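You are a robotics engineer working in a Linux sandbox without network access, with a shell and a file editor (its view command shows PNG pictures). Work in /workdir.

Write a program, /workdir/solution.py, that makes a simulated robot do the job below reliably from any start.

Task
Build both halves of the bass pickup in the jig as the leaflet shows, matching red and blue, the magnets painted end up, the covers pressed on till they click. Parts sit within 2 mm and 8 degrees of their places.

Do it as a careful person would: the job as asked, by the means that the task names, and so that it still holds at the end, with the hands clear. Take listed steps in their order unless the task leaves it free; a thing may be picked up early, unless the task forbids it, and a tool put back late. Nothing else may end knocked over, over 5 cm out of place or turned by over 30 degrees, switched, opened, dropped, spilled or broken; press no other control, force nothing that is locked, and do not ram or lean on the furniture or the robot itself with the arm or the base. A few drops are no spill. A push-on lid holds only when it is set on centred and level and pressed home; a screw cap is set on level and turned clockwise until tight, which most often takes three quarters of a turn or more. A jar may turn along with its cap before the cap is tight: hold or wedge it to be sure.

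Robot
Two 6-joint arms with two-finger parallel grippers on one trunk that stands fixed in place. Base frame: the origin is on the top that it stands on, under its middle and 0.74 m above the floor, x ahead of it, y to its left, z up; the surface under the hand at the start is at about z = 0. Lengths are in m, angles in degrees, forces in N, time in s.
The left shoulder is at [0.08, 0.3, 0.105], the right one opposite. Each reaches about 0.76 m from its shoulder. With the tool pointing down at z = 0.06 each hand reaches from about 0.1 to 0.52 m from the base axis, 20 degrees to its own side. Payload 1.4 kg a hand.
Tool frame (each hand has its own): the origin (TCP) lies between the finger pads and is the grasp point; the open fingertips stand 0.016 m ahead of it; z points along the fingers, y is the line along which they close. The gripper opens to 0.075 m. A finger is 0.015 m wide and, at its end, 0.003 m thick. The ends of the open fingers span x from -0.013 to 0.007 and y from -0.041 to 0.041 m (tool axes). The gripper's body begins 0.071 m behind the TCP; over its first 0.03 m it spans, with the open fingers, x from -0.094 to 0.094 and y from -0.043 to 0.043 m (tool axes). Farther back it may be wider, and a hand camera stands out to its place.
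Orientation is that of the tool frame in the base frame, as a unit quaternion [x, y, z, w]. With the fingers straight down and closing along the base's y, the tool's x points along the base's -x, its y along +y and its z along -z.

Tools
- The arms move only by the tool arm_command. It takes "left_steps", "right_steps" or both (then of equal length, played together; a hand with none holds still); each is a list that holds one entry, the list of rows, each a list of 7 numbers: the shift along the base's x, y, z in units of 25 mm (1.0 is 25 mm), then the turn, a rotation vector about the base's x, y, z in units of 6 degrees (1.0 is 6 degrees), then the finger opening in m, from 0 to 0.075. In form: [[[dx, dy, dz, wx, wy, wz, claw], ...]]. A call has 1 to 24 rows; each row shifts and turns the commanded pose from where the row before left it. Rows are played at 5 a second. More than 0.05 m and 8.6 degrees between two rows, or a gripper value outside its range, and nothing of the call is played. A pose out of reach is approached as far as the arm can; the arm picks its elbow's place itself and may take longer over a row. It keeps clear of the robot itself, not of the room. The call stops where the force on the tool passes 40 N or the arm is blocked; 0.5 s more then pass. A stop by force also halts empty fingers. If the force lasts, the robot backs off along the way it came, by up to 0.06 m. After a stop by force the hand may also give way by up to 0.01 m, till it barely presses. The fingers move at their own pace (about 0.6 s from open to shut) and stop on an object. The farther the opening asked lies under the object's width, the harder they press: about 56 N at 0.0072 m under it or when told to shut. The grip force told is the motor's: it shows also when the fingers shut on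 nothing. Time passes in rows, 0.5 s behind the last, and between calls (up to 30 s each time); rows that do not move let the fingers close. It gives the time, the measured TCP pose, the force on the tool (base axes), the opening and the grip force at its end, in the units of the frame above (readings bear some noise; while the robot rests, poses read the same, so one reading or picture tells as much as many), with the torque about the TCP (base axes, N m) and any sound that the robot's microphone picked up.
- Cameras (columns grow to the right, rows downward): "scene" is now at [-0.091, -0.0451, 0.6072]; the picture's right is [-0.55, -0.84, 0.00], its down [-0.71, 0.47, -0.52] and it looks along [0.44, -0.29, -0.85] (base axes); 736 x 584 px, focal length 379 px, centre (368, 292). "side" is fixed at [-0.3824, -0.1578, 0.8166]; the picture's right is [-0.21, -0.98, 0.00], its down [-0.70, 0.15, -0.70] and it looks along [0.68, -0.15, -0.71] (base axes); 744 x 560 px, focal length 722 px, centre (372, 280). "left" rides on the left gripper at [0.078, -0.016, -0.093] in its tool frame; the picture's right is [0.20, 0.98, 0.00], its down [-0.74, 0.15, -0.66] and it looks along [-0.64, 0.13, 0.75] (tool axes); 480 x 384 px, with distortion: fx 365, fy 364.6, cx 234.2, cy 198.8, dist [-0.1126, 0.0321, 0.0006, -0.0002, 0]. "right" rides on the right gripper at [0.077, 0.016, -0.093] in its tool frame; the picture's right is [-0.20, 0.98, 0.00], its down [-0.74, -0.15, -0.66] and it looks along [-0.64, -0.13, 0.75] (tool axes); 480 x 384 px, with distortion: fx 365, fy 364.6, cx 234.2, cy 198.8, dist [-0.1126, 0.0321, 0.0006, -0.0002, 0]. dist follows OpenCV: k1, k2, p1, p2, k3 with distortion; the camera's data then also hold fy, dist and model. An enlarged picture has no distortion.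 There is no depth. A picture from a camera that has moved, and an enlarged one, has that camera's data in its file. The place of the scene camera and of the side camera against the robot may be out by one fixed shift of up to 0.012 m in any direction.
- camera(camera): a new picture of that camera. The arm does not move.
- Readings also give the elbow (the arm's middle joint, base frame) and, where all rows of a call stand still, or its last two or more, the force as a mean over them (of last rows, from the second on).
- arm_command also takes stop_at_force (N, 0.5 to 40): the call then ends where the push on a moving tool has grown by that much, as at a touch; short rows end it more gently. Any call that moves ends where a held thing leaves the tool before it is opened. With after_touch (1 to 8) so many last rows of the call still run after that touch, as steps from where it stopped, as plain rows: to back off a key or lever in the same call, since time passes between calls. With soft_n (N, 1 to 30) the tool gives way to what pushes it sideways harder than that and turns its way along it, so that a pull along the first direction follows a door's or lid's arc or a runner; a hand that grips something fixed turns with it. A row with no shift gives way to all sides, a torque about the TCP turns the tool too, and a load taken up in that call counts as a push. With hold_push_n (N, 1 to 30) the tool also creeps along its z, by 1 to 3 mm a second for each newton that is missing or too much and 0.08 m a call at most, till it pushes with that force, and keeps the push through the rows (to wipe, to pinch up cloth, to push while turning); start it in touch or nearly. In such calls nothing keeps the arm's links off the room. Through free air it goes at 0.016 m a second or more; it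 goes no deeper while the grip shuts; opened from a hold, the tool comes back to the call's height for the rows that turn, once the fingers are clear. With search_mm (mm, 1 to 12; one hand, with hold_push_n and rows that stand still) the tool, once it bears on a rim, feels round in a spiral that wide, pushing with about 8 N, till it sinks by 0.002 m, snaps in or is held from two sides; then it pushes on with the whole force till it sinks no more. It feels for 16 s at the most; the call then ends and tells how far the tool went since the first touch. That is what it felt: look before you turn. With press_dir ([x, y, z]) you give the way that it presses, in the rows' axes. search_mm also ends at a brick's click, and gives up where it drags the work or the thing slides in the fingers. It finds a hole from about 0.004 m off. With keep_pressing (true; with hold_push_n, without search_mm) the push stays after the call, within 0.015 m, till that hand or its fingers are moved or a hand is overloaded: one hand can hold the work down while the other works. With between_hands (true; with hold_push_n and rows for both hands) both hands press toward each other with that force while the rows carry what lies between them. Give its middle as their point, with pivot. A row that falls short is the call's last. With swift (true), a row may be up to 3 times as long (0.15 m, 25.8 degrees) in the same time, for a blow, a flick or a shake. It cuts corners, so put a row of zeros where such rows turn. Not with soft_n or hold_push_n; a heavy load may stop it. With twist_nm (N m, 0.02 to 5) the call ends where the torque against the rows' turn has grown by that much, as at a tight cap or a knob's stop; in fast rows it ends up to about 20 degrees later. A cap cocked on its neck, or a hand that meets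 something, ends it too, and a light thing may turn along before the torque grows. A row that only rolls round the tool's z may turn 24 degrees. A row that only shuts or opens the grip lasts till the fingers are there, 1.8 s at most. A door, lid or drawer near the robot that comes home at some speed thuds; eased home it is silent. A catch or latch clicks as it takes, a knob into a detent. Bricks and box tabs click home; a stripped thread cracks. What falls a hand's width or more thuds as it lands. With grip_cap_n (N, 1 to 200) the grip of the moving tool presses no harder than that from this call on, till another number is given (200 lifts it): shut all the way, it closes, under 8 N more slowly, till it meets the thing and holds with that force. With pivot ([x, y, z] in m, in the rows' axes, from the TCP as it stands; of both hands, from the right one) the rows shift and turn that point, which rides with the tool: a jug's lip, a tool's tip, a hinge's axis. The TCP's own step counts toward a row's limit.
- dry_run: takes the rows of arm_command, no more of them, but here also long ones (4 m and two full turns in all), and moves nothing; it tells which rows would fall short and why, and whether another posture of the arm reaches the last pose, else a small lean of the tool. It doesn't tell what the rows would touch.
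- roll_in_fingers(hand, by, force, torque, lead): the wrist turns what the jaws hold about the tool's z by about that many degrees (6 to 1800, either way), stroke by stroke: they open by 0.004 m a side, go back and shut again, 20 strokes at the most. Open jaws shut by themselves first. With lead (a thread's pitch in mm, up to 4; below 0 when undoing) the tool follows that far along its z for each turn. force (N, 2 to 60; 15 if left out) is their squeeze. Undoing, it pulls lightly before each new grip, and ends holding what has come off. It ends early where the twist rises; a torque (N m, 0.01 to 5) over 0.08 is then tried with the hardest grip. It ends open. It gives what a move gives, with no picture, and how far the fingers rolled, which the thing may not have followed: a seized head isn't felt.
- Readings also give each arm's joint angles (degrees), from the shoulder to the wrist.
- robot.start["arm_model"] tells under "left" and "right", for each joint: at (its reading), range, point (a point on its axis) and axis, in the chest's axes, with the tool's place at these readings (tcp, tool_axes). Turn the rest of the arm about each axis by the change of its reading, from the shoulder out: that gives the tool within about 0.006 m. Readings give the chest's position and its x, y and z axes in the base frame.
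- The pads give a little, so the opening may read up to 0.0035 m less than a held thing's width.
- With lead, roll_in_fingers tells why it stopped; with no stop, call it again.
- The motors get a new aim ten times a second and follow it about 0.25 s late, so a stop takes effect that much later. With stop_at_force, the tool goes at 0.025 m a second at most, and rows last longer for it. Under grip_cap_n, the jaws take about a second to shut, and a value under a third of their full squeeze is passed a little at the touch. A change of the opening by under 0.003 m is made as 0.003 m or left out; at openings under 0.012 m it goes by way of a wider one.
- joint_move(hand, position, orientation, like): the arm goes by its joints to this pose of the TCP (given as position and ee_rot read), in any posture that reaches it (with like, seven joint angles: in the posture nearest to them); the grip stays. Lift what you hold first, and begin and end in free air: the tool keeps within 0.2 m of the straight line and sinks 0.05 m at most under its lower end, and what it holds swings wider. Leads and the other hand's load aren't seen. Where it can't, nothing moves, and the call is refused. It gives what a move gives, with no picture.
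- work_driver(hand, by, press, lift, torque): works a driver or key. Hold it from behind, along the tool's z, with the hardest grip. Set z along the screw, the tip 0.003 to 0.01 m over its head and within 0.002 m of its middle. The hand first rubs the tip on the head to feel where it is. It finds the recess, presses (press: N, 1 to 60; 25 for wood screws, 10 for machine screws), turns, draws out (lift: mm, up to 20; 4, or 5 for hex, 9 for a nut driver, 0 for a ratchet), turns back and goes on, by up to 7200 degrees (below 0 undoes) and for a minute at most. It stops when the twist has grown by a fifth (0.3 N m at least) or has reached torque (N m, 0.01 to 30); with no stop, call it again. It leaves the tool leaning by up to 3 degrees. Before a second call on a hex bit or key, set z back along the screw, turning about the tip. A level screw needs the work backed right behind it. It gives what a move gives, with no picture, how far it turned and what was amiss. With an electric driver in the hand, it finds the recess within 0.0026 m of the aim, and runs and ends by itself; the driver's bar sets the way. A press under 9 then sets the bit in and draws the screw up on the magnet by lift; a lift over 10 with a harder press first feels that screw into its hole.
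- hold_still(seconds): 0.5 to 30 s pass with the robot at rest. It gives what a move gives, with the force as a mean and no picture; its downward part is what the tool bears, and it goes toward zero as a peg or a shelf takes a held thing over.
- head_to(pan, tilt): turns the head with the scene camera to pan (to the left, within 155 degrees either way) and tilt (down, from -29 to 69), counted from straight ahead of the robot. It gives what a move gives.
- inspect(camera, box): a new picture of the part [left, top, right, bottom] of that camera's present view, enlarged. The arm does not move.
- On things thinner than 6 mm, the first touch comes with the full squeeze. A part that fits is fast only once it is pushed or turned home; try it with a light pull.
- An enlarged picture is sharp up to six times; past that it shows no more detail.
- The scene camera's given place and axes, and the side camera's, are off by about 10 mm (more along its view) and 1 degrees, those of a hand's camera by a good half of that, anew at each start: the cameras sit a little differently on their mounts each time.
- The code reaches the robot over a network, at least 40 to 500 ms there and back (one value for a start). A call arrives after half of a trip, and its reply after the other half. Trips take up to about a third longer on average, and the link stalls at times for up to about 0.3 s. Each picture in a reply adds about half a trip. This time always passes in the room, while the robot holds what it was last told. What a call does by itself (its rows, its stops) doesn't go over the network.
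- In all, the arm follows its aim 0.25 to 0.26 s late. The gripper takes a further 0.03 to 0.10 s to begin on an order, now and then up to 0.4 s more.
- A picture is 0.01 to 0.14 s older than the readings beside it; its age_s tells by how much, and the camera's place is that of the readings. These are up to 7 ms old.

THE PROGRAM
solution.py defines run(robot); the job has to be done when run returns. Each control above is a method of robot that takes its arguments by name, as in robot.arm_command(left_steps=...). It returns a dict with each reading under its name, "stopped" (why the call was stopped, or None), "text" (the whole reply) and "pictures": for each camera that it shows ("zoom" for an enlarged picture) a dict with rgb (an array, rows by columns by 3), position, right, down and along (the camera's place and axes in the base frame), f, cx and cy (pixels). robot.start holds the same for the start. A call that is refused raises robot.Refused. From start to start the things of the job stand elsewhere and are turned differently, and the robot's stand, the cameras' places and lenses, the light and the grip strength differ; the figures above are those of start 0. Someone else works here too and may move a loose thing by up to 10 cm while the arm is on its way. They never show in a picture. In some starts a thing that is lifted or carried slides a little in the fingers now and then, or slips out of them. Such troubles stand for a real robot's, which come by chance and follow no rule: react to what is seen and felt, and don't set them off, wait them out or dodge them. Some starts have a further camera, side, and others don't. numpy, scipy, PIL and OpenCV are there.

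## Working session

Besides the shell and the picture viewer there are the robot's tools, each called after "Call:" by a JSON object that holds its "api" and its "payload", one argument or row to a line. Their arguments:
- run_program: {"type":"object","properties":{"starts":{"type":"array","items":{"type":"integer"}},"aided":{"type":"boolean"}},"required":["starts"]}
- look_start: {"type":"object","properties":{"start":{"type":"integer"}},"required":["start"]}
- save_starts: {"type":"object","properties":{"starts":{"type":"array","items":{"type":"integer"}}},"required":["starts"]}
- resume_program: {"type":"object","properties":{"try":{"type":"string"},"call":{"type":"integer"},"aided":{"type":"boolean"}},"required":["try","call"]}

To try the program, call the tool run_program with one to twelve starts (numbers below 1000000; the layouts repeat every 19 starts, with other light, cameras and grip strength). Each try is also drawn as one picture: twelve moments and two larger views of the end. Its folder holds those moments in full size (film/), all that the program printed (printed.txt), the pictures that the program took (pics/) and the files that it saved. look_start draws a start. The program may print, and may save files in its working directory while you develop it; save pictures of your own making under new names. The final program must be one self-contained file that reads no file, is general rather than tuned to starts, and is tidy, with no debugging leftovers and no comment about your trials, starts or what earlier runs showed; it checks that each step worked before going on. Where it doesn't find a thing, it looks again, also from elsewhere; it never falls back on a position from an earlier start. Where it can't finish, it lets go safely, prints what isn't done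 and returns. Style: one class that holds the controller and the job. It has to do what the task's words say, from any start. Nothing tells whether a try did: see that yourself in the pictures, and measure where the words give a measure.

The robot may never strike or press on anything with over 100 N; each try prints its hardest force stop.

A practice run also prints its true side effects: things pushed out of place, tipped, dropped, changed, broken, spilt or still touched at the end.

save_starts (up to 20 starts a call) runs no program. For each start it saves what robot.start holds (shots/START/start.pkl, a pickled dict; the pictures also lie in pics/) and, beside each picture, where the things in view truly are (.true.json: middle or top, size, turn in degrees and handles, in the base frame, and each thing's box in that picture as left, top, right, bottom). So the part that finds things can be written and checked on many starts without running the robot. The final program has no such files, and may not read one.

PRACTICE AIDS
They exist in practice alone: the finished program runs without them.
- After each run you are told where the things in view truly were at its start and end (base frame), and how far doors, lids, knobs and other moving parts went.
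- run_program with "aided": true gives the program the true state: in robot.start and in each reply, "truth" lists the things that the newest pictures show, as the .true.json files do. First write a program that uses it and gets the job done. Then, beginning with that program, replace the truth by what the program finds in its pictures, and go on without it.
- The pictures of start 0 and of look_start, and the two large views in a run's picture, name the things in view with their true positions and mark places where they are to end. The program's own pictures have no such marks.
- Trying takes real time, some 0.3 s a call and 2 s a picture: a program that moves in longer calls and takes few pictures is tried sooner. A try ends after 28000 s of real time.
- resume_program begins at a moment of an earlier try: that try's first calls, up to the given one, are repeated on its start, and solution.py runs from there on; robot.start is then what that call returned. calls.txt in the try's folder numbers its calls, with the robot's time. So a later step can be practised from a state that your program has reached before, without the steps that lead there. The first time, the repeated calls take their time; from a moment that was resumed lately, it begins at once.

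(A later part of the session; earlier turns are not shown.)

```bash
cd /workdir && cat src/a_geometry.py src/b_edges.py src/c_models.py
```

```text
"""Builds both halves of the split bass pickup in its jig.

Lengths are in millimetres and angles in radians, except at the calls to the robot.
Poses are 4x4 matrices. A part's frame lies in the middle of its underside, x along its length.
"""
import heapq
import re
from contextlib import suppress
from itertools import islice, product
from types import SimpleNamespace

import cv2
import numpy as np
from scipy.optimize import least_squares
from scipy.spatial import ConvexHull
from scipy.spatial.transform import Rotation

DEG = np.pi / 180
LEVER = np.array([1, 1, 1, 200, 200, 200])      # weighs turns against shifts
inv = np.linalg.inv
norm = np.linalg.norm


# ---------------------------------------------------------------- geometry

def pose(x=0.0, y=0.0, z=0.0, rx=0.0, ry=0.0, rz=0.0):
    """The pose with this position and rotation vector."""
    result = np.eye(4)
    result[:3, :3] = cv2.Rodrigues(np.array([rx, ry, rz], float))[0]
    result[:3, 3] = x, y, z
    return result


def coordinates(frame):
    """Position and rotation vector of a pose."""
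    r = frame[:3, :3]
    skew = np.array([r[2, 1] - r[1, 2], r[0, 2] - r[2, 0], r[1, 0] - r[0, 1]]) / 2
    sine, cosine = norm(skew), (np.trace(r) - 1) / 2
    if cosine < -0.9:
        return np.r_[frame[:3, 3], Rotation.from_matrix(r).as_rotvec()]
    return np.r_[frame[:3, 3], skew * np.arctan2(sine, cosine) / max(sine, 1e-15)]


def apply(frame, points):
    return np.asarray(points, float) @ frame[:3, :3].T + frame[:3, 3]


def raised(frame, height):
    return pose(z=height) @ frame


def heading(frame):
    return np.arctan2(frame[1, 0], frame[0, 0])


def levelled(frame, height=None):
    return pose(*frame[:2, 3], frame[2, 3] if height is None else height, rz=heading(frame))


def lean(frame):
    """Angle between the frame's z and the vertical."""
    return np.arccos(np.clip(frame[2, 2], -1, 1))


def apart(frame, other):
    """How far two poses lie apart, their turn counted in."""
    return norm(coordinates(inv(frame) @ other) * LEVER)


def at_height(eye, point, height):
    """The point at that height on the same line of sight."""
    return eye + (point - eye) * (eye[2] - height) / (eye[2] - point[..., 2:])


def wrap(angle, period=2 * np.pi):
    return (angle + period / 2) % period - period / 2


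def box(half_x, half_y, low, high):
    return np.array([(x, y, z) for x in (-half_x, half_x) for y in (-half_y, half_y) for z in (low, high)], float)


def planes(corners):
    """The bounding planes (outward normal, offset) of a convex body."""
    return np.unique(ConvexHull(corners).equations.round(6), axis=0)


def outside(body, points):
    """How far at least each point lies outside a convex body given by its planes."""
    return (points @ body[:, :-1].T + body[:, -1]).max(axis=-1)


def hidden(points, bodies, eye=np.zeros(3), margin=0.5):
    """Which points lie, for the eye, in or behind one of the convex bodies."""
    result = np.zeros(len(points), bool)
    for body in bodies:
        slope = (points - eye) @ body[:, :3].T
        crossing = (margin - body[:, 3] - body[:, :3] @ eye) / np.where(slope == 0, 1e-9, slope)
        enter = np.where(slope < 0, crossing, 0).max(axis=1)
        leave = np.where(slope >= 0, crossing, 1).min(axis=1)
        result |= enter < np.minimum(leave, 1)
    return result


# ---------------------------------------------------------------- fitting edge models to pictures
# An edge model has a row for each sample: point, tangent (the inside lies to its left as the
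# camera sees it), the colour direction in which the inside differs (zeros for any) and the
# farthest that it may be sought without being mistaken for a neighbouring edge.

ANY = np.zeros(3)
DARK = np.array([-0.58, -0.58, -0.58])
REDDER = np.array([0.75, -0.6, -0.15])
BLUER = np.array([-0.65, -0.1, 0.75])


def make_view(picture):
    """A picture with its lens data and the camera pose that the robot reports."""
    axes = np.array([picture["right"], picture["down"], picture["along"]]).T
    rgb = np.asarray(picture["rgb"], np.float32)
    return SimpleNamespace(
        rgb=cv2.GaussianBlur(rgb, (0, 0), 0.8),
        size=np.array(rgb.shape[1::-1]),
        focal=np.array([picture["f"], picture.get("fy", picture["f"])]),
        centre=np.array([picture["cx"], picture["cy"]]) - 0.5,
        dist=np.array(picture.get("dist", np.zeros(5)), float),
        pose=pose(*np.array(picture["position"]) * 1000, *Rotation.from_matrix(axes).as_rotvec()))


def project(view, points):
    """Pixels of points in the camera frame."""
    depth = np.maximum(points[..., 2], 1.0)
    x, y = np.clip(points[..., 0] / depth, -9, 9), np.clip(points[..., 1] / depth, -9, 9)
    if view.dist.any():
        k1, k2, p1, p2, k3 = view.dist
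        r = np.minimum(x * x + y * y, 2.0)
        gain = 1 + r * (k1 + r * (k2 + r * k3))
        x, y = x * gain + 2 * p1 * x * y + p2 * (r + 2 * x * x), y * gain + 2 * p2 * x * y + p1 * (r + 2 * y * y)
    return np.stack([x, y], axis=-1) * view.focal + view.centre


def rays(view, pixels):
    """Directions (camera frame, depth 1) of pixels."""
    flat = (np.reshape(pixels, (-1, 1, 2)) - view.centre) / view.focal
    flat = cv2.undistortPoints(flat, np.eye(3), view.dist)[:, 0]
    return np.c_[flat, np.ones(len(flat))]


def on_plane(view, pixels, height):
    """Where the pixels' rays meet the level plane at that height."""
    along = rays(view, pixels) @ view.pose[:3, :3].T
    return view.pose[:3, 3] + along * (height - view.pose[2, 3]) / np.minimum(along[:, 2:], -1e-3)


def in_picture(view, pixels, border=4):
    return ((pixels > border) & (pixels < view.size - 1 - border)).all(axis=-1)


def sample(image, pixels):
    pixels = np.asarray(pixels, np.float32)
    return cv2.remap(image, pixels[..., 0], pixels[..., 1], cv2.INTER_LINEAR, borderMode=cv2.BORDER_REPLICATE)


def line_edge(start, end, count, colour=ANY, reach=np.inf):
    start, end = np.array(start, float), np.array(end, float)
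    points = np.linspace(start, end, count + 2)[1:-1]
    return np.c_[points, np.tile(np.r_[(end - start) / norm(end - start), colour, reach], (count, 1))]


def circle_edge(x, radius, z, colour, count=24, reach=np.inf):
    angle = (np.arange(count) + 0.5) * 2 * np.pi / count
    c, s = np.cos(angle), np.sin(angle)
    return np.c_[x + radius * c, radius * s, np.full(count, z), -s, c, np.tile([0, *colour, reach], (count, 1))]


def rectangle_edge(a, b, z, colour, corner=0.0, spacing=2.0, reach=np.inf):
    """The straight sides of a rectangle with half sizes a, b and rounded corners."""
    c, d = a - corner, b - corner
    sides = (((-c, -b), (c, -b), c), ((a, -d), (a, d), d), ((c, b), (-c, b), c), ((-a, d), (-a, -d), d))
    return np.vstack([line_edge((*p, z), (*q, z), int(2 * half / spacing), colour, reach) for p, q, half in sides])


def moved(edges, frame):
    return np.c_[apply(frame, edges[:, :3]), edges[:, 3:6] @ frame[:3, :3].T, edges[:, 6:]]


def facing(edges, eye):
    """Cosine between the line of sight and the upright wall under each sample of a level edge."""
    sight = eye - edges[:, :3]
    return (sight[:, 0] * edges[:, 4] - sight[:, 1] * edges[:, 3]) / norm(sight, axis=1)


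def silhouette(top_edges, foot, eye):
    """The outline of an upright prism: its foot where the wall faces the eye, else its top."""
    result = top_edges.copy()
    result[facing(top_edges, eye) > 0, 2] = foot
    return result


def find_edges(view, edges, reach):
    """Seeks each sample (camera frame) across its edge: pixel found, normal, and the contrast there."""
    pixels = project(view, edges[:, :3])
    along = project(view, edges[:, :3] + 0.1 * edges[:, 3:6]) - pixels
    along /= norm(along, axis=1, keepdims=True) + 1e-12
    across = np.c_[-along[:, 1], along[:, 0]]
    steps = np.arange(-reach - 2, reach + 3)
    line = pixels[:, None] + across[:, None] * steps[:, None]
    profile = sum(sample(view.rgb, line + shift * along[:, None]) for shift in (-1.5, 0, 1.5)) / 3
    change = (profile[:, :-2] - profile[:, 2:]) / 2
    colour = edges[:, None, 6:9]
    score = np.where(colour.any(axis=2), (change * colour).sum(axis=2), norm(change, axis=2))
    middle = score[:, 1:-1]
    peaks = middle * ((middle >= score[:, :-2]) & (middle > score[:, 2:])) * np.exp(-0.5 * (steps[2:-2] / reach) ** 2)
    rows, best = np.arange(len(edges)), peaks.argmax(axis=1)
    before, at, after = (score[rows, best + i] for i in range(3))
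    offset = steps[2:-2][best] + np.clip(0.5 * (before - after) / np.minimum(before - 2 * at + after, -1e-6), -1, 1)
    return pixels + across * offset[:, None], across, peaks[rows, best]


def fit_edges(view, model, guess, spread, reaches, blockers=(), anchor=None):
    """Fits a thing's pose to a view.

    model(eye) gives the edges, spread how far each of the thing's six coordinates (mm, degrees)
    may lie from the anchor (the guess, unless given), reaches the search distance of each round,
    blockers the bodies that hide edges. The result has the pose, the share of the samples that
    are in sight, the share of those that are matched, and its merit against other fits.
    """
    frame, anchor = guess, guess if anchor is None else anchor
    prior = np.diag((np.array(spread) * np.repeat([1, DEG], 3)) ** -2.0)
    into_camera, eye = inv(view.pose), view.pose[:3, 3]
    for reach in reaches:
        every = model(apply(inv(frame), eye))
        seen = apply(into_camera @ frame, every[:, :3])
        scale = view.focal[0] / max(np.median(seen[:, 2]), 50)
        pixel_reach = int(np.clip(reach * scale, 2, 40))
        edges = every[in_picture(view, project(view, seen)) & (every[:, 9] * scale >= pixel_reach)
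                      & ~hidden(apply(frame, every[:, :3]), blockers, eye)]
        if len(edges) < 8:
            return SimpleNamespace(pose=guess, in_sight=0.0, share=0.0, merit=0.0)
        pixels, across, contrast = find_edges(view, moved(edges, into_camera @ frame), pixel_reach)
        found, noise = contrast > 1.2, np.hypot(0.6, 0.1 * scale)

        def misses(points):
            return ((project(view, apply(into_camera @ frame, points)) - pixels) * across).sum(axis=-1)

        miss = misses(edges[:, :3])
        slope = (misses(edges[:, :3] + 1e-5 * np.eye(3)[:, None]) - miss).T / 1e-5
        slope = np.c_[slope, np.cross(edges[:, :3], slope)]
        for step in range(4):
            width = max(0.7 * pixel_reach * 0.7 ** step, noise)
            weight = found * np.tanh(contrast / 3) / (width * (1 + (miss / width) ** 2)) ** 2 * min(1, 60 / len(edges))
            pull = slope.T @ (weight * miss) + prior @ coordinates(inv(anchor) @ frame)
            frame = frame @ pose(*-np.linalg.solve(slope.T @ (slope * weight[:, None]) + prior, pull))
            miss = misses(edges[:, :3])
    share = np.mean(np.tanh(contrast / 3) * found * (np.abs(miss) < 1.6 * noise))
    return SimpleNamespace(pose=frame, in_sight=len(edges) / len(every), share=share, merit=share ** 2 * len(edges))


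def fit_around(view, model, guess, spread, reaches, blockers=()):
    """The best of several fits that begin a first reach apart."""
    steps = (0, -reaches[0], reaches[0])
    return max((fit_edges(view, model, guess @ pose(x, y), spread, reaches, blockers, guess)
                for x in steps for y in steps), key=lambda fit: fit.merit)


# ---------------------------------------------------------------- the things and the hand

SIZES = {"plate": (31, 15, 8), "coil": (28, 12, 14), "magnet": (4, 4, 19), "fallen magnet": (9.5, 4, 8),
         "cover": (31, 15, 12), "holder": (70, 18, 12), "label": (32, 9, 0.2),
         "upturned plate": (31, 15, 8), "tipped plate": (31, 4, 30),
         "upturned cover": (31, 15, 12), "tipped cover": (31, 6, 30),
         "jig": (100, 45, 18)}                              # half length, half width, height
PART_COUNTS = {"plate": 2, "coil": 2, "magnet": 8, "cover": 2}
JIG_TOP = SIZES["jig"][2]
NESTS = {"red": (-48, 6.1), "blue": (48, 6.1)}              # beside the label of that colour
LABEL_ROW = -31
HOLES = (-17.25, -5.75, 5.75, 17.25)
PAINT = {"red": REDDER, "blue": BLUER}
PAINT_FOOT = 10.5                                           # a magnet is bare below this height
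PAINT_MIDDLES = {"magnet": (0, 0, 14.7), "fallen magnet": (5.2, 0, 4)}
FALLEN = pose(-9.5, 0, 4, ry=np.pi / 2)                     # a magnet's own frame when it lies, painted end toward x
BRACKET_HEIGHT = 3.8
PLATE_FLOOR = 3.0
LEAFLET = np.array([(-210, 0, 0), (210, 0, 0), (210, 135, 265), (-210, 135, 265), (-210, 193, 0), (210, 193, 0)])
LEAFLET_ZONE = np.vstack([LEAFLET, LEAFLET + (0, 0, 28)]) * (1.07, 1, 1)       # with a margin, except at its foot
GRIPPER_BODY = box(94, 43, -101, -71)
FINGERTIP = 16.0
FINGER = np.array([(-65, -90, 10, 28), (-45, -58, 10, 19), (-8, -24, 8, 5.5),
                   (FINGERTIP, -5, 7, 3)])                  # sections: z, back, front, thickness


def jig_edges(eye, colour=None):
    a, b, wall, end = 31.4, 15.45, 5.6, 17
    c, d = a + wall, b + wall
    sides = (((end, -d), (c - 3, -d), 8), ((c, 3 - d), (c, d - 3), 16), ((c - 3, d), (end, d), 8),
             ((end, d), (end, b), 2), ((end, b), (a, b), 6), ((a, b), (a, -b), 14),
             ((a, -b), (end, -b), 6), ((end, -b), (end, -d), 2))
    bracket = np.vstack([line_edge((*p, 0), (*q, 0), count, DARK) for p, q, count in sides])
    brackets = np.vstack([moved(bracket, pose(*nest, JIG_TOP + BRACKET_HEIGHT, rz=turn))
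                          for nest in NESTS.values() for turn in (0, np.pi)])
    labels = [moved(rectangle_edge(31.95, 9, JIG_TOP, PAINT[name], spacing=3), pose(x, LABEL_ROW))
              for name, (x, _) in NESTS.items()]
    rim = rectangle_edge(99.2, 44.5, JIG_TOP, BLUER, spacing=6)
    return np.vstack([silhouette(brackets, JIG_TOP, eye), *labels, rim[facing(rim, eye) < -0.1]])


def plate_edges(eye, colour=None):
    rim, lip = rectangle_edge(30.8, 14.85, 7.9, ANY, 2), rectangle_edge(28.6, 12.55, 8, ANY, 1, reach=1.3)
    return np.vstack([rim, moved(rim, pose(z=-7.8))[facing(rim, eye) > 0.15], lip,
                      moved(lip, pose(z=PLATE_FLOOR - 8))[facing(lip, eye) < -0.3]])


def coil_edges(eye, colour):
    flange = rectangle_edge(28, 12, 11.8, -DARK if colour == "red" else BLUER, 5, reach=1.2)
    return np.vstack([silhouette(rectangle_edge(28, 12, 14, PAINT[colour], 5), 0, eye),
                      flange[facing(flange, eye) > 0.3], *(circle_edge(x, 4.25, 14, DARK) for x in HOLES)])


def cover_edges(eye, colour=None):
    brow = rectangle_edge(31, 15, 11.7, ANY, 2, reach=1.6)
    return np.vstack([silhouette(rectangle_edge(31, 15, 11.7, ANY, 2), 0, eye), brow[facing(brow, eye) > 0.25],
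                      *(circle_edge(x, 4.74, 12, DARK) for x in HOLES)])


def block_edges(eye, a, b, height):
    top = rectangle_edge(a, b, height, ANY, 1)
    return np.vstack([silhouette(top, 0.2, eye), top[facing(top, eye) > 0.15]])


def upturned_cover_edges(eye, colour=None):
    holes = np.vstack([circle_edge(x, 4.74, 2.2, DARK) for x in HOLES])
    unhidden = (np.abs(at_height(eye, holes[:, :3], 12))[:, :2] < (28.5, 12.5)).all(axis=1)
    return np.vstack([block_edges(eye, 31, 15, 12), rectangle_edge(28.7, 12.7, 12, ANY, 1, reach=1.3), holes[unhidden]])


def tipped_edges(eye, a, b, height):
    """A block that stands on a long side, with the upright edges of the face that is seen."""
    ends = [line_edge(*[(x, np.copysign(b, eye[1]), z) for z in (2, height - 2)], 12) for x in (-a, a)]
    return np.vstack([block_edges(eye, a - 1, b, height), *ends])


def magnet_edges(eye, colour, foot=1.6, bare_reach=0.5):
    """The painted end's outline, and the bare end, which is faint where it stands and mirrors the table."""
    def near(edges):
        return edges[facing(edges, eye) > 0]

    paint, toward = PAINT.get(colour, ANY), pose(rz=np.arctan2(eye[1], eye[0]))
    slope = (eye[2] - 19) / max(norm(eye[:2]), 1)
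    flanks = [line_edge(*[(0, 4 * side, z) for z in heights[::side]], 6, ANY, reach) for side in (1, -1)
              for heights, reach in (((PAINT_FOOT, 18.4), np.inf), ((2, PAINT_FOOT), bare_reach))]
    top = circle_edge(0, 4, 19 - 0.6 * min(abs(slope), 1), paint * np.sign(slope), 32)
    edges = [moved(np.vstack(flanks), toward), top[facing(top, eye) * slope < 0],
             near(circle_edge(0, 4, PAINT_FOOT, paint, 32)), near(circle_edge(0, 4, foot, ANY, reach=bare_reach))]
    if slope > 0.3:
        edges += [near(circle_edge(0, radius, z, ANY, reach=0.35)) for radius, z in ((3.4, 19), (4, 18.4))]
    return np.vstack(edges)


def fallen_magnet_edges(eye, colour):
    return moved(magnet_edges(apply(inv(FALLEN), eye), colour, 0.7, np.inf), FALLEN)


def holder_edges(eye, colour=None):
    return np.vstack([silhouette(rectangle_edge(70, 18, 12, ANY, 2, spacing=5), 0, eye),
                      *(circle_edge(x, 5, 12, DARK, 12) for x in (-51, -17, 17, 51))])


def leaflet_edges(eye, colour=None):
    return np.vstack([line_edge(LEAFLET[i], LEAFLET[(i + 1) % 4], 30, -DARK) for i in range(4)])


EDGES = {"plate": plate_edges, "coil": coil_edges, "cover": cover_edges, "magnet": magnet_edges,
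         "fallen magnet": fallen_magnet_edges, "holder": holder_edges, "upturned cover": upturned_cover_edges,
         "upturned plate": lambda eye, _: block_edges(eye, 30.8, 14.85, 7.9),
         "tipped plate": lambda eye, _: tipped_edges(eye, 30.8, 3.95, 29.8),
         "tipped cover": lambda eye, _: tipped_edges(eye, 31, 5.9, 30)}


def make_thing(kind, colour, frame, trust=2.0):
    return SimpleNamespace(kind=kind, colour=colour, pose=frame, trust=trust)


def sort_of(thing):
    """What part a thing is, however it lies."""
    return thing.kind.split()[-1], thing.colour


def edges_of(thing):
    return lambda eye: EDGES[thing.kind](eye, thing.colour)


def corners_of(thing):
    half_length, half_width, height = SIZES[thing.kind]
    return apply(thing.pose, box(half_length, half_width, 0, height))


def body_of(thing, frame=np.eye(4)):
    return planes(apply(frame, corners_of(thing)))


def bracket_bodies(jig=np.eye(4)):
    return [planes(apply(jig @ pose(x + side, y, JIG_TOP), box(10, 21, 0, BRACKET_HEIGHT)))
            for x, y in NESTS.values() for side in (-27, 27)]


def finger_edges(eye, gap):
    """The fingers' outline in the tool frame."""
    outer = (((9.74, 18.29, -45), (7.89, 5.02, -8), 20), ((7.89, 4.79, 0), (7, 2.99, 14), 12),
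             ((7, 2.52, 14.54), (7, 0.52, 14.54), 2))
    inner = (((7, 0.52, 16), (-4, 0.52, 16), 8), ((-9.29, 0.52, 13), (-39.22, 0.52, -30), 20))
    edges = []
    for side in (1, -1):
        for *ends, count in outer + inner * bool(side * eye[1] < gap / 2 - 3):
            ends = [(x, side * (gap / 2 + y), z) for x, y, z in ends]
            edges.append(line_edge(*ends[::side], count, DARK))
    return np.vstack(edges)


def finger_bodies(gap):
    """The corners of each finger's tip and root in the tool frame."""
    return [np.array([(x, side * (gap / 2 + y), z) for z, back, front, thick in pair
                      for x in (back, front) for y in (0, thick)])
            for side in (1, -1) for pair in (FINGER[1:3], FINGER[2:])]


def hand_balls(gap, camera):
    """Balls (centre, radius) that fill the hand, in the tool frame."""
    balls = [(x, y, -72, 24) for x in (-75, -44, -12) for y in (-28, 28)]
    balls += [(*camera + (4, 0, -8), 22), (40, 0, -105, 22), (-44, 0, -120, 36), (-44, 0, -166, 40)]
    for z in (14.5, 11, 7, 2, -3, -9, -16, -25, -35, -47, -62):
        back, front, thick = (np.interp(z, FINGER[:, 0], column) for column in FINGER.T[1:])
        balls += [(x, side * (gap + thick) / 2, z, thick / 2)
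                  for x in np.linspace(back + thick / 2, front - thick / 2, 5) for side in (1, -1)]
    return np.array(balls, float)


def part_balls(kind):
    """Points round a part's underside, as balls without a radius."""
    half_length, half_width, _ = SIZES[kind]
    return np.array([(x, y, 0, 0) for x in np.linspace(-half_length, half_length, 7) for y in (-half_width, half_width)])
```

```bash
cd /workdir && cat src/d_arm.py src/f_grasp.py src/m_motion.py
```

```text
# ---------------------------------------------------------------- the arm's mechanics

JOINTS = [0, 1, 3, 4, 5, 6]                                         # the readings list one fixed joint too
FINE_JOINTS = [1, 3, 4, 5]
DEAD_BAND = np.array([0.62, 1.4, 1.2, 1.0, 1.05, 1.0]) * DEG        # how far a joint trails its command
GEAR_GIVE = np.array([0.0, 0.05, 0.03, 0.18, 0.2, 0.08])            # link against motor, per lead of the command
STIFFNESS = np.array([80, 80, 80, 10, 10, 10]) * 1000.0             # N mm a radian
BASE_PLAY = 0.2 * DEG
DOWN = pose(ry=np.pi)                                               # fingers down, the hand camera toward -x
READY = np.radians([0, 10, 105, 65, 90, 0])
PARKED = np.radians([0, -35, 85, 70, 90, 0])


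def make_arm(start, name):
    """An arm's model and state.

    Its angles are the true ones: the motors' less their play, plus the offset. The shift takes
    its own readings into the frame in which the things are noted.
    """
    model, chest = start["arm_model"][name], np.round(start["chest position"], 3)
    axes = np.array(model["axis"])[JOINTS]
    angles = np.radians(model["at"])[JOINTS]
    tool = pose(*(model["tcp"] + chest) * 1000, *Rotation.from_matrix(np.transpose(model["tool_axes"])).as_rotvec())
    lens = make_view(start["pictures"][name])
    return SimpleNamespace(
        name=name, axes=axes / norm(axes, axis=1, keepdims=True), tool=tool, zero=angles,
        points=(np.array(model["point"])[JOINTS] + chest) * 1000, limits=np.radians(model["range"])[JOINTS],
        lens=lens, mount=inv(tool) @ lens.pose, mount_share=0.5,
        motors=angles, angles=angles, command=angles, offset=np.zeros(6), shift=np.zeros(3), sightings=None,
        lag={1: DEAD_BAND.copy(), -1: -DEAD_BAND}, opening=75.0, gap=75.0, load=None, hold=None)


def links(arm, angles):
    """How each link has moved from the model's posture."""
    frames, frame = [], np.eye(4)
    for axis, point, angle in zip(arm.axes, arm.points, angles - arm.zero):
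        turn = pose(0, 0, 0, *axis * angle)
        turn[:3, 3] = point - turn[:3, :3] @ point
        frame = frame @ turn
        frames.append(frame)
    return np.array(frames)


def tool_pose(arm, angles):
    return links(arm, angles)[-1] @ arm.tool


def jacobian(arm, frames, point):
    """The shift of a point on the hand, and the hand's turn, for each joint."""
    axes = np.einsum("nij,nj->ni", frames[:, :3, :3], arm.axes)
    pivots = np.einsum("nij,nj->ni", frames[:, :3, :3], arm.points) + frames[:, :3, 3]
    return np.vstack([np.cross(axes, point - pivots).T, axes.T])


def solve(arm, goal, angles, margin=5 * DEG):
    """The joint angles near the given ones that put the tool at the goal, or None."""
    low, high = arm.limits.T + arm.offset + [[margin], [-margin]]
    low[2] = 20 * DEG + margin      # the elbow stays bent
    for _ in range(25):
        frames = links(arm, angles)
        tool = frames[-1] @ arm.tool
        miss = np.r_[goal[:3, 3] - tool[:3, 3], coordinates(goal @ inv(tool))[3:]] * LEVER
        if norm(miss) < 0.01:
            return angles
        slope = jacobian(arm, frames, tool[:3, 3]) * LEVER[:, None]
        step = np.linalg.solve(slope.T @ slope + np.eye(6), slope.T @ miss)
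        angles, before = np.clip(angles + step * min(1, 0.6 / np.abs(step).max()), low, high), angles
        if np.abs(angles - before).max() < 0.02 * np.abs(step).max():
            break
    return None


def motor_angles(arm, reply):
    """The joint readings, sharpened with the finer reading of the tool's pose."""
    angles = np.radians(reply[arm.name + "_joint angles"])[JOINTS]
    frames = links(arm, angles)
    tool = frames[-1] @ arm.tool
    read = pose(*np.array(reply[arm.name + "_position"]) * 1000 + arm.shift,
                *Rotation.from_quat(reply[arm.name + "_ee_rot"]).as_rotvec())
    miss = np.r_[read[:3, 3] - tool[:3, 3], coordinates(read @ inv(tool))[3:]]
    weight = np.repeat([1 / 0.1, 1 / 8e-4], 3)
    slope = np.vstack([jacobian(arm, frames, tool[:3, 3]) * weight[:, None], np.eye(6) / 6e-4])
    return angles + np.linalg.lstsq(slope, np.r_[miss * weight, np.zeros(6)], rcond=None)[0]


def fit_arm(arm, jig):
    """Finds the joint offsets and the shift with which all the arm's sightings show the jig in this pose."""
    spread = np.r_[np.radians([2, 0.7, 0.7, 2, 2, 2]), 30, 30, 3]

    def misses(values):
        into_jig = inv(jig) @ pose(*values[6:] - arm.shift)
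        seen = [coordinates(into_jig @ tool_pose(arm, angles + values[:6]) @ arm.mount @ sighted)
                for angles, sighted in arm.sightings]
        return np.r_[values / spread, np.ravel(seen * LEVER / 0.75)]

    offset, shift = np.split(least_squares(misses, np.r_[arm.offset, arm.shift], x_scale=spread).x, [6])
    arm.points, arm.tool = arm.points + shift - arm.shift, pose(*shift - arm.shift) @ arm.tool
    arm.angles, arm.offset, arm.shift = arm.angles + offset - arm.offset, offset, shift


def gear_play(lead):
    """How far the links trail the motors while the commands lead these by so much."""
    play = GEAR_GIVE * np.clip(lead, -2 * DEAD_BAND, 2 * DEAD_BAND)
    play[0] = BASE_PLAY * np.tanh(lead[0] / (0.15 * DEG))
    return play


def posture_for(arm, goal):
    """The elbow-up joint angles that put the tool at the goal, or None."""
    outward = goal[:2, 3] - arm.points[0, :2]
    if norm(outward) > 700:
        return None
    bearing = np.arctan2(outward[1], outward[0])
    roll = wrap(heading(goal @ DOWN) - bearing)
    return solve(arm, goal, np.r_[bearing / arm.axes[0, 2], np.radians([25, 95, 60, 90]), roll / arm.axes[5, 2]])


def postures_round(angles, leeway):
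    """Postures that the commands may pass through while they lead the joints to these angles."""
    return [angles + leeway * DEAD_BAND * (swing, lift, bend, bend, 0, 0) for bend, swing, lift in product((1, -1), repeat=3)]


def is_parked(arm):
    return np.abs(arm.angles - PARKED).max() < 8 * DEG


def straight_path(arm, angles, goal):
    """Postures that take the tool to the goal on a straight line, or None."""
    origin = tool_pose(arm, angles)
    way, path = coordinates(inv(origin) @ goal), [angles]
    for share in np.linspace(0, 1, int(norm(way * LEVER) / 12) + 2)[1:]:
        path.append(solve(arm, origin @ pose(*way * share), path[-1], margin=3 * DEG))
        if path[-1] is None:
            return None
    return path[1:]


def withdrawn(tool, height):
    """The tool lifted by that height. One that leans also draws back, the more so once it is over the parts."""
    return pose(*-(0.3 * height + 2 * max(0, height - 15)) * norm(tool[:2, 2]) * tool[:2, 2], height) @ tool


def rising_path(arm, angles, height):
    """Postures that withdraw the tool by that height, or None."""
    tool, path = tool_pose(arm, angles), [angles]
    for step in np.linspace(0, height, 5)[1:]:
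        path.append(solve(arm, withdrawn(tool, step), path[-1], margin=3 * DEG))
        if path[-1] is None:
            return None
    return path


def level_path(arm, angles, goal):
    """Postures that turn all joints evenly to the goal's while the tool's height changes evenly."""
    first, last = tool_pose(arm, angles)[2, 3], tool_pose(arm, goal)[2, 3]
    path = []
    for share in np.linspace(0, 1, int(np.abs(goal - angles).max() / (3 * DEG)) + 2)[1:]:
        between = angles + share * (goal - angles)
        tool = tool_pose(arm, between)
        level = solve(arm, raised(tool, first + share * (last - first) - tool[2, 3]), between, margin=3 * DEG)
        path.append((between, level))
    even, levelled = zip(*path)
    return list(even if max(first, last) > 180 or any(level is None for level in levelled) else levelled)


def arm_balls(arm, angles):
    """Balls along the upper arm, the forearm and the wrist."""
    shoulder, elbow, wrist, knuckle = (apply(frame, point) for frame, point
                                       in zip(links(arm, angles)[1:5], arm.points[1:5]))
    centres = np.vstack([np.linspace(shoulder, elbow, 5)[3:], np.linspace(elbow, wrist, 6)[1:], knuckle])
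    return np.c_[centres, np.full(len(centres), 38)]


def carried(balls, frame):
    return np.c_[apply(frame, balls[:, :3]), balls[:, 3]]


def balls_at(arm, angles, gap):
    """Balls that fill the arm and its hand in that posture."""
    return np.vstack([arm_balls(arm, angles), carried(hand_balls(gap, arm.mount[:3, 3]), tool_pose(arm, angles))])


def clearance(balls, obstacles):
    """The least gap between these balls and these convex bodies."""
    return min((outside(body, balls[:, :3]) - balls[:, 3]).min() for body in obstacles)


def column(foot, head, radius):
    """The planes of a round column between two points."""
    ring = [(radius * np.cos(angle), radius * np.sin(angle), 0) for angle in np.arange(12) * np.pi / 6]
    return planes(np.vstack([np.add(ring, foot), np.add(ring, head)]))


def trunk_bodies(origin, arms):
    """The head's post, and the arms' pedestals with their foot plates."""
    post = (((0, 0, 0), (0, 0, 40), 60), ((0, 0, 40), (-10, 0, 95), 41), ((-20, 0, 90), (-160, 0, 600), 26))
    feet = [arm.points[0] * (1, 1, 0) for arm in arms]
    return ([column(origin + foot, origin + head, radius) for foot, head, radius in post]
            + [column(foot, foot + (0, 0, 165), 56) for foot in feet] + [planes(foot + box(36, 100, 0, 20)) for foot in feet])


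def grown(body, margin):
    return body - [0, 0, 0, margin]


# ---------------------------------------------------------------- ways to take a part

TILTS = (0, 10, -10, 18, -20, 27, -30, 35, 41, 44, 47, 50)
TIP_HEIGHTS = {"plate": 2.5, "coil": 7.0, "magnet": 11.0, "cover": 4.0,
               "fallen magnet": 0.5}                                         # of the fingertips over the underside
QUARTER_TURNS = {"fallen magnet": "magnet", "upturned plate": "tipped plate", "tipped plate": "plate",
                 "upturned cover": "tipped cover", "tipped cover": "cover"}
ENTRY_DEPTHS = {"plate": BRACKET_HEIGHT, "coil": 5.0, "magnet": 14.0, "cover": 9.0}
SEATED = {"plate": 1.5, "coil": 1.8, "magnet": 10.8, "cover": 5.5}           # how high over its seat it may be let go
SIDE_STEPS = ((0, 0), (0, 0), (0.9, 0), (-0.9, 0), (0, 0.7), (0, -0.7))      # where each try at a seat aims
GRIP = 30.0
CARRY_HEIGHT = 52.0
RELAY_COST = 60.0
SQUEEZE = 3.0               # how far the fingers may seem to overlap a neighbour where there is no other way


def make_grasps(tips, tilt, width, use, cost):
    """Grasps that end with the fingertips there, the hand leaning about them toward its camera's side.

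    They come with a wide or a narrow opening and, for cramped places, off-centre or askew, which the pads set right.
    """
    tool, slack = pose(ry=-tilt * DEG) @ pose(1, 0, FINGERTIP) @ DOWN, min(75 - width, 30) / 2 - 3
    ways, cost = [(22, pose(), 0), (12, pose(), 5)], cost + 0.6 * abs(tilt) + 3 * max(0, tilt - 41)
    ways += [(30, pose(y=side * slack), 120) for side in (1, -1) if width > 20]
    ways += [(30, pose(rz=side * 20 * DEG), 140) for side in (1, -1) if 20 < width < 40]
    return [SimpleNamespace(tool=tips @ offset @ tool, hold=inv(tips @ tool), width=width, opening=min(width + play, 75),
                            use=use, cost=cost + extra) for play, offset, extra in ways]


def grasps(thing):
    """The ways to take a thing: the tool's pose against it, its pose in the shut hand, width, opening, use and cost.

    A grasp serves to insert the thing, to turn it over by a quarter, or only to move it to a better place.
    """
    half_length, half_width, height = SIZES[thing.kind]
    if thing.kind == "magnet":
        for turn, (tilt, shift) in product(range(0, 360, 15), [*product(TILTS, [0]), *product((0, 10), (3.2, -3.2))]):
            yield from make_grasps(pose(rz=turn * DEG) @ pose(shift, 0, TIP_HEIGHTS["magnet"]), tilt, 2 * half_width,
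                                   "insert" if -10 <= tilt <= 18 else "move", 10 * abs(shift))
        return
    fallen, lowest = thing.kind == "fallen magnet", corners_of(thing)[:, 2].min()
    for turn in {"upturned": (90, 270), "tipped": (270,)}.get(thing.kind.split()[0], ()):
        yield from make_grasps(pose(rz=turn * DEG) @ pose(-1.5, 0, height / 2 + 2), 44, 2 * half_length, "turn over", -25)
    for turn, tilt in product((0, 90, 180, 270), TILTS + (-38,) * fallen):
        lengthwise = turn % 180 == 90
        across, along = ((0,), (0, 4.5, -3)) if fallen else ((0, -6, 6, -18, 18, -24), (0, -7))
        for shift in along if lengthwise else across:
            tips = pose(2.5 * (fallen and not lengthwise), rz=turn * DEG) @ pose(
                shift, 0, TIP_HEIGHTS.get(thing.kind, height / 3) + 6 * np.sin(abs(tilt) * DEG))
            use, cost = "move", abs(shift) + 15 * lengthwise + RELAY_COST * (thing.kind in QUARTER_TURNS)
            if fallen and (turn, tilt) in ((0, -38), (180, 41)) and lowest < JIG_TOP + 8:
                use, cost = "turn over", -25
            elif -10 <= tilt <= 18 and abs(shift) < 8 and not lengthwise and thing.kind in PART_COUNTS:
                use = "insert"
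            for grasp in make_grasps(tips, tilt, 2 * (half_length if lengthwise else half_width), use, cost):
                hand = apply(thing.pose @ grasp.tool, np.vstack([*finger_bodies(grasp.opening), GRIPPER_BODY]))
                if lean(thing.pose) < DEG or hand[:, 2].min() > lowest - 2:
                    yield grasp


def turned_over(kind, hold):
    """The kind and hold of a part once the side toward which the hand leans has become its top."""
    result = QUARTER_TURNS[kind]
    if result == "magnet":
        return result, hold @ FALLEN
    middle = hold @ pose(z=SIZES[kind][2] / 2, rz=np.pi * (hold[2, 1] > 0))
    return result, middle @ pose(rx=-np.pi / 2) @ pose(z=-SIZES[result][2] / 2)


def under_camera(arm, tool):
    """The gap between the hand's camera and the table."""
    return apply(tool @ arm.mount, (0, 0, -9))[2] - 22


def eased(arm):
    """The slight lean that the load is given when it is set down, where the hand would else lean onto the table."""
    hand = inv(arm.hold) @ DOWN
    axis, limit = np.cross(hand[:3, 2], (0, 0, 1)), (46 if hand[2, 0] > 0 else 42) * DEG
    for angle in max(0, lean(hand) - limit) + np.radians(range(6)):
        ease = pose(0, 0, 0, *axis / max(norm(axis), 0.1) * angle)
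        if under_camera(arm, ease @ inv(arm.hold)) > 7:
            break
    return ease


def seat_pose(seat, jig):
    """Where a part belongs, given the jig's pose."""
    return jig @ (seat.offset if seat.base is None else seat.base.pose @ seat.offset)


def turned_like(kind, frame, other):
    """Of the poses that are the same for this kind of part, the one that is turned most like the other."""
    turn = heading(inv(frame) @ other) * (not kind.startswith(("fallen", "tipped")))
    return frame @ pose(rz=turn if kind == "magnet" else turn - wrap(turn, np.pi))


# ---------------------------------------------------------------- the controller and the job

class Setback(Exception):
    """A step went wrong in a way that calls for a fresh look."""


class Failure(Exception):
    """A step can't be done."""


class PickupBuilder:
    """Finds the parts, and guides each one into its place by the hand's camera."""

    def __init__(self, robot):
        self.robot = robot
        self.arms = [make_arm(robot.start, name) for name in ("left", "right")]
        self.trunk = trunk_bodies(np.zeros(3), self.arms)
        self.jig = self.leaflet = self.builder = None
        self.loose, self.built = [], []     # things on the table; parts in the jig, in its frame
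        self.tabletop = []                  # places where things have been seen to stand
        self.mirages = []                   # places where a thing was sought in vain
        self.shunned = []                   # grasps that failed
        self.outdated = False               # a part has gone astray and is still to be sought
        self.dropped = set()                # the sorts of which a part has gone astray
        self.clicks = 0
        self.corrections = {}               # how the fixed cameras truly sit

    # ------------------------------------------------------------ moving

    def take_reading(self, reply):
        self.clicks += bool(re.search("heard:.*(snap|click)", reply["text"]))
        for arm in self.arms:
            arm.motors = motor_angles(arm, reply)
            arm.angles = arm.motors - gear_play(arm.command - arm.motors) + arm.offset
            arm.gap = reply[arm.name + "_finger_gap"] * 1000
            arm.force = np.array(reply.get(arm.name + "_mean force", reply[arm.name + "_contact_force"]))

    def tool(self, arm):
        return tool_pose(arm, arm.angles)

    def rows(self, arm, commands, split=True):
        """The rows that lead through these joint commands, each with the command that it reaches."""
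        result, before, waiting = [], arm.command, list(commands)
        while waiting:
            origin, goal = tool_pose(arm, before), tool_pose(arm, waiting[0])
            shift, turn = goal[:3, 3] - origin[:3, 3], coordinates(goal @ inv(origin))[3:]
            if split and (norm(shift) > 49 or norm(turn) > 8.4 * DEG):
                waiting.insert(0, (before + waiting[0]) / 2)
            else:
                before = waiting.pop(0)
                result.append((np.r_[shift / 25, turn / (6 * DEG), arm.opening / 1000].tolist(), before))
        return result

    def play(self, arm, commands, **options):
        """Plays joint commands and returns the robot's last reply."""
        rows = self.rows(arm, commands)
        for part in np.array_split(np.arange(len(rows)), -(-len(rows) // 24)):
            reply = self.robot.arm_command(**{arm.name + "_steps": [[rows[i][0] for i in part]]}, **options)
            arm.command = rows[part[-1]][1]
            self.take_reading(reply)
            if reply["stopped"]:
                raise Setback(f"the {arm.name} arm stopped: {reply['stopped']}")
            if "out of reach" in reply["text"]:
                raise Setback(f"the {arm.name} arm could not follow")
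            if arm.load is not None and arm.gap < 3:
                raise Setback(f"the {arm.load.kind} slipped out")
        return reply

    def move(self, arm, path, speed=0.8, free=True):
        """Follows a path of postures, leading each joint by as much as friction holds it back."""
        if path is None:
            raise Setback("the way is out of the arm's reach")
        path = np.array([arm.angles, *path])
        frames = [tool_pose(arm, angles) for angles in path]
        steps = [coordinates(inv(a) @ b) for a, b in zip(frames, frames[1:])]
        marks = np.cumsum([0] + [max(norm(step[:3]) / 45, norm(step[3:]) / (7.5 * DEG), 1e-6) for step in steps])
        stations, stride = [marks[-1]], 0.025
        while stations[0] > stride:
            stations.insert(0, stations[0] - stride)
            stride = min(2.2 * stride, speed, max(0.6 * stations[0], 0.15))
        held, way, commands = path[0].copy(), np.zeros(6), []
        for station in stations:
            angles = np.array([np.interp(station, marks, joint) for joint in path.T])
            moving = np.abs(angles - held) > 0.02 * DEG
            way[moving], held[moving] = np.sign(angles - held)[moving], angles[moving]
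            lag = np.where(way > 0, arm.lag[1], arm.lag[-1]) * np.abs(way)
            commands.append(np.where(way != 0, held - arm.offset + lag, arm.command))
        rests = 1 if path[-1, 2] > 32 * DEG else 6      # an outstretched arm comes to rest late
        reply = self.play(arm, commands + [commands[-1]] + [commands[-1] - lag / 2] * rests)
        trailed = commands[-1] + arm.offset - arm.angles
        if free:
            if (np.abs(trailed) > 4 * DEAD_BAND.clip(DEG)).any():
                raise Setback(f"the {arm.name} arm fell short of its goal")
            for sign, lags in arm.lag.items():
                stuck = sign * (arm.angles - path[0]) < 0.04 * DEG
                change = sign * np.clip(sign * trailed, 0.3 * DEAD_BAND, 1.8 * DEAD_BAND) - lags
                lags += np.where(stuck, 0.9 * change + sign * 0.05 * DEG, 0.35 * change) * (way == sign)
        return reply

    def straight(self, arm, goal, speed=0.45, free=True):
        return self.move(arm, straight_path(arm, arm.angles, goal), speed, free)

    def set_fingers(self, arm, opening, **options):
        arm.opening = float(opening)
        return self.play(arm, [arm.command] * 2, **options)

    def regain(self, arm):
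        """Makes the commanded pose known again by sending the arm to where it stands."""
        self.take_reading(self.robot.hold_still(seconds=1.0))
        here, arm.command = tool_pose(arm, arm.motors), arm.motors
        with suppress(self.robot.Refused):
            self.take_reading(self.robot.joint_move(
                hand=arm.name, position=((here[:3, 3] - arm.shift) / 1000).tolist(),
                orientation=Rotation.from_matrix(here[:3, :3]).as_quat().tolist(),
                like=np.insert(arm.motors / DEG, 2, 0).tolist()))

    def nudge(self, arm, frame, goal, tolerance, **options):
        """Takes a frame that rides on the hand toward the goal by the shoulder and the wrist, which step finest.

        A joint stays still if its share of the way is within its tolerance. Returns whether any moved.
        """
        scale = np.array([1, 1, 1, 30])
        slope = jacobian(arm, links(arm, arm.angles), frame[:3, 3])[np.ix_([0, 1, 2, 5], FINE_JOINTS)] * scale[:, None]
        miss = np.r_[goal[:3, 3] - frame[:3, 3], coordinates(goal @ inv(frame))[5]] * scale
        turns = np.linalg.solve(slope, miss)
        turns[np.abs(turns) * norm(slope, axis=0) < tolerance] = 0
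        if turns.any():
            self.move(arm, [arm.angles + np.eye(6)[:, FINE_JOINTS] @ turns], **options)
        return turns.any()

    def trim(self, arm, hold, goal, tolerance):
        """Nudges till the readings put the frame that is held so at the goal. Returns whether that took any."""
        count = 0
        while count < 5 and self.nudge(arm, self.tool(arm) @ hold, goal, tolerance):
            count += 1
        return count > 0

    def settle(self, arm, goal, tolerance=0.8):
        """Brings the tool to the goal on a straight line, and then closer than friction would leave it."""
        self.straight(arm, goal, 0.4)
        self.trim(arm, np.eye(4), goal, tolerance)

    def touch_down(self, arm, steps=4):
        """Lowers the tool in small steps until it bears lightly on something."""
        origin = self.tool(arm)
        for _ in range(steps):
            before = self.tool(arm)
            self.nudge(arm, before, raised(origin, before[2, 3] - origin[2, 3] - 4), (0, 0.5, 9, 9), speed=0.08, free=False)
            if before[2, 3] - self.tool(arm)[2, 3] < 2:
                break

    def rise(self, arm, height):
        """Lifts the tool; at the end of the arm's reach by the shoulder alone."""
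        self.move(arm, rising_path(arm, arm.angles, height) or [arm.angles - np.eye(6)[1] * height / 600], 0.5)
```

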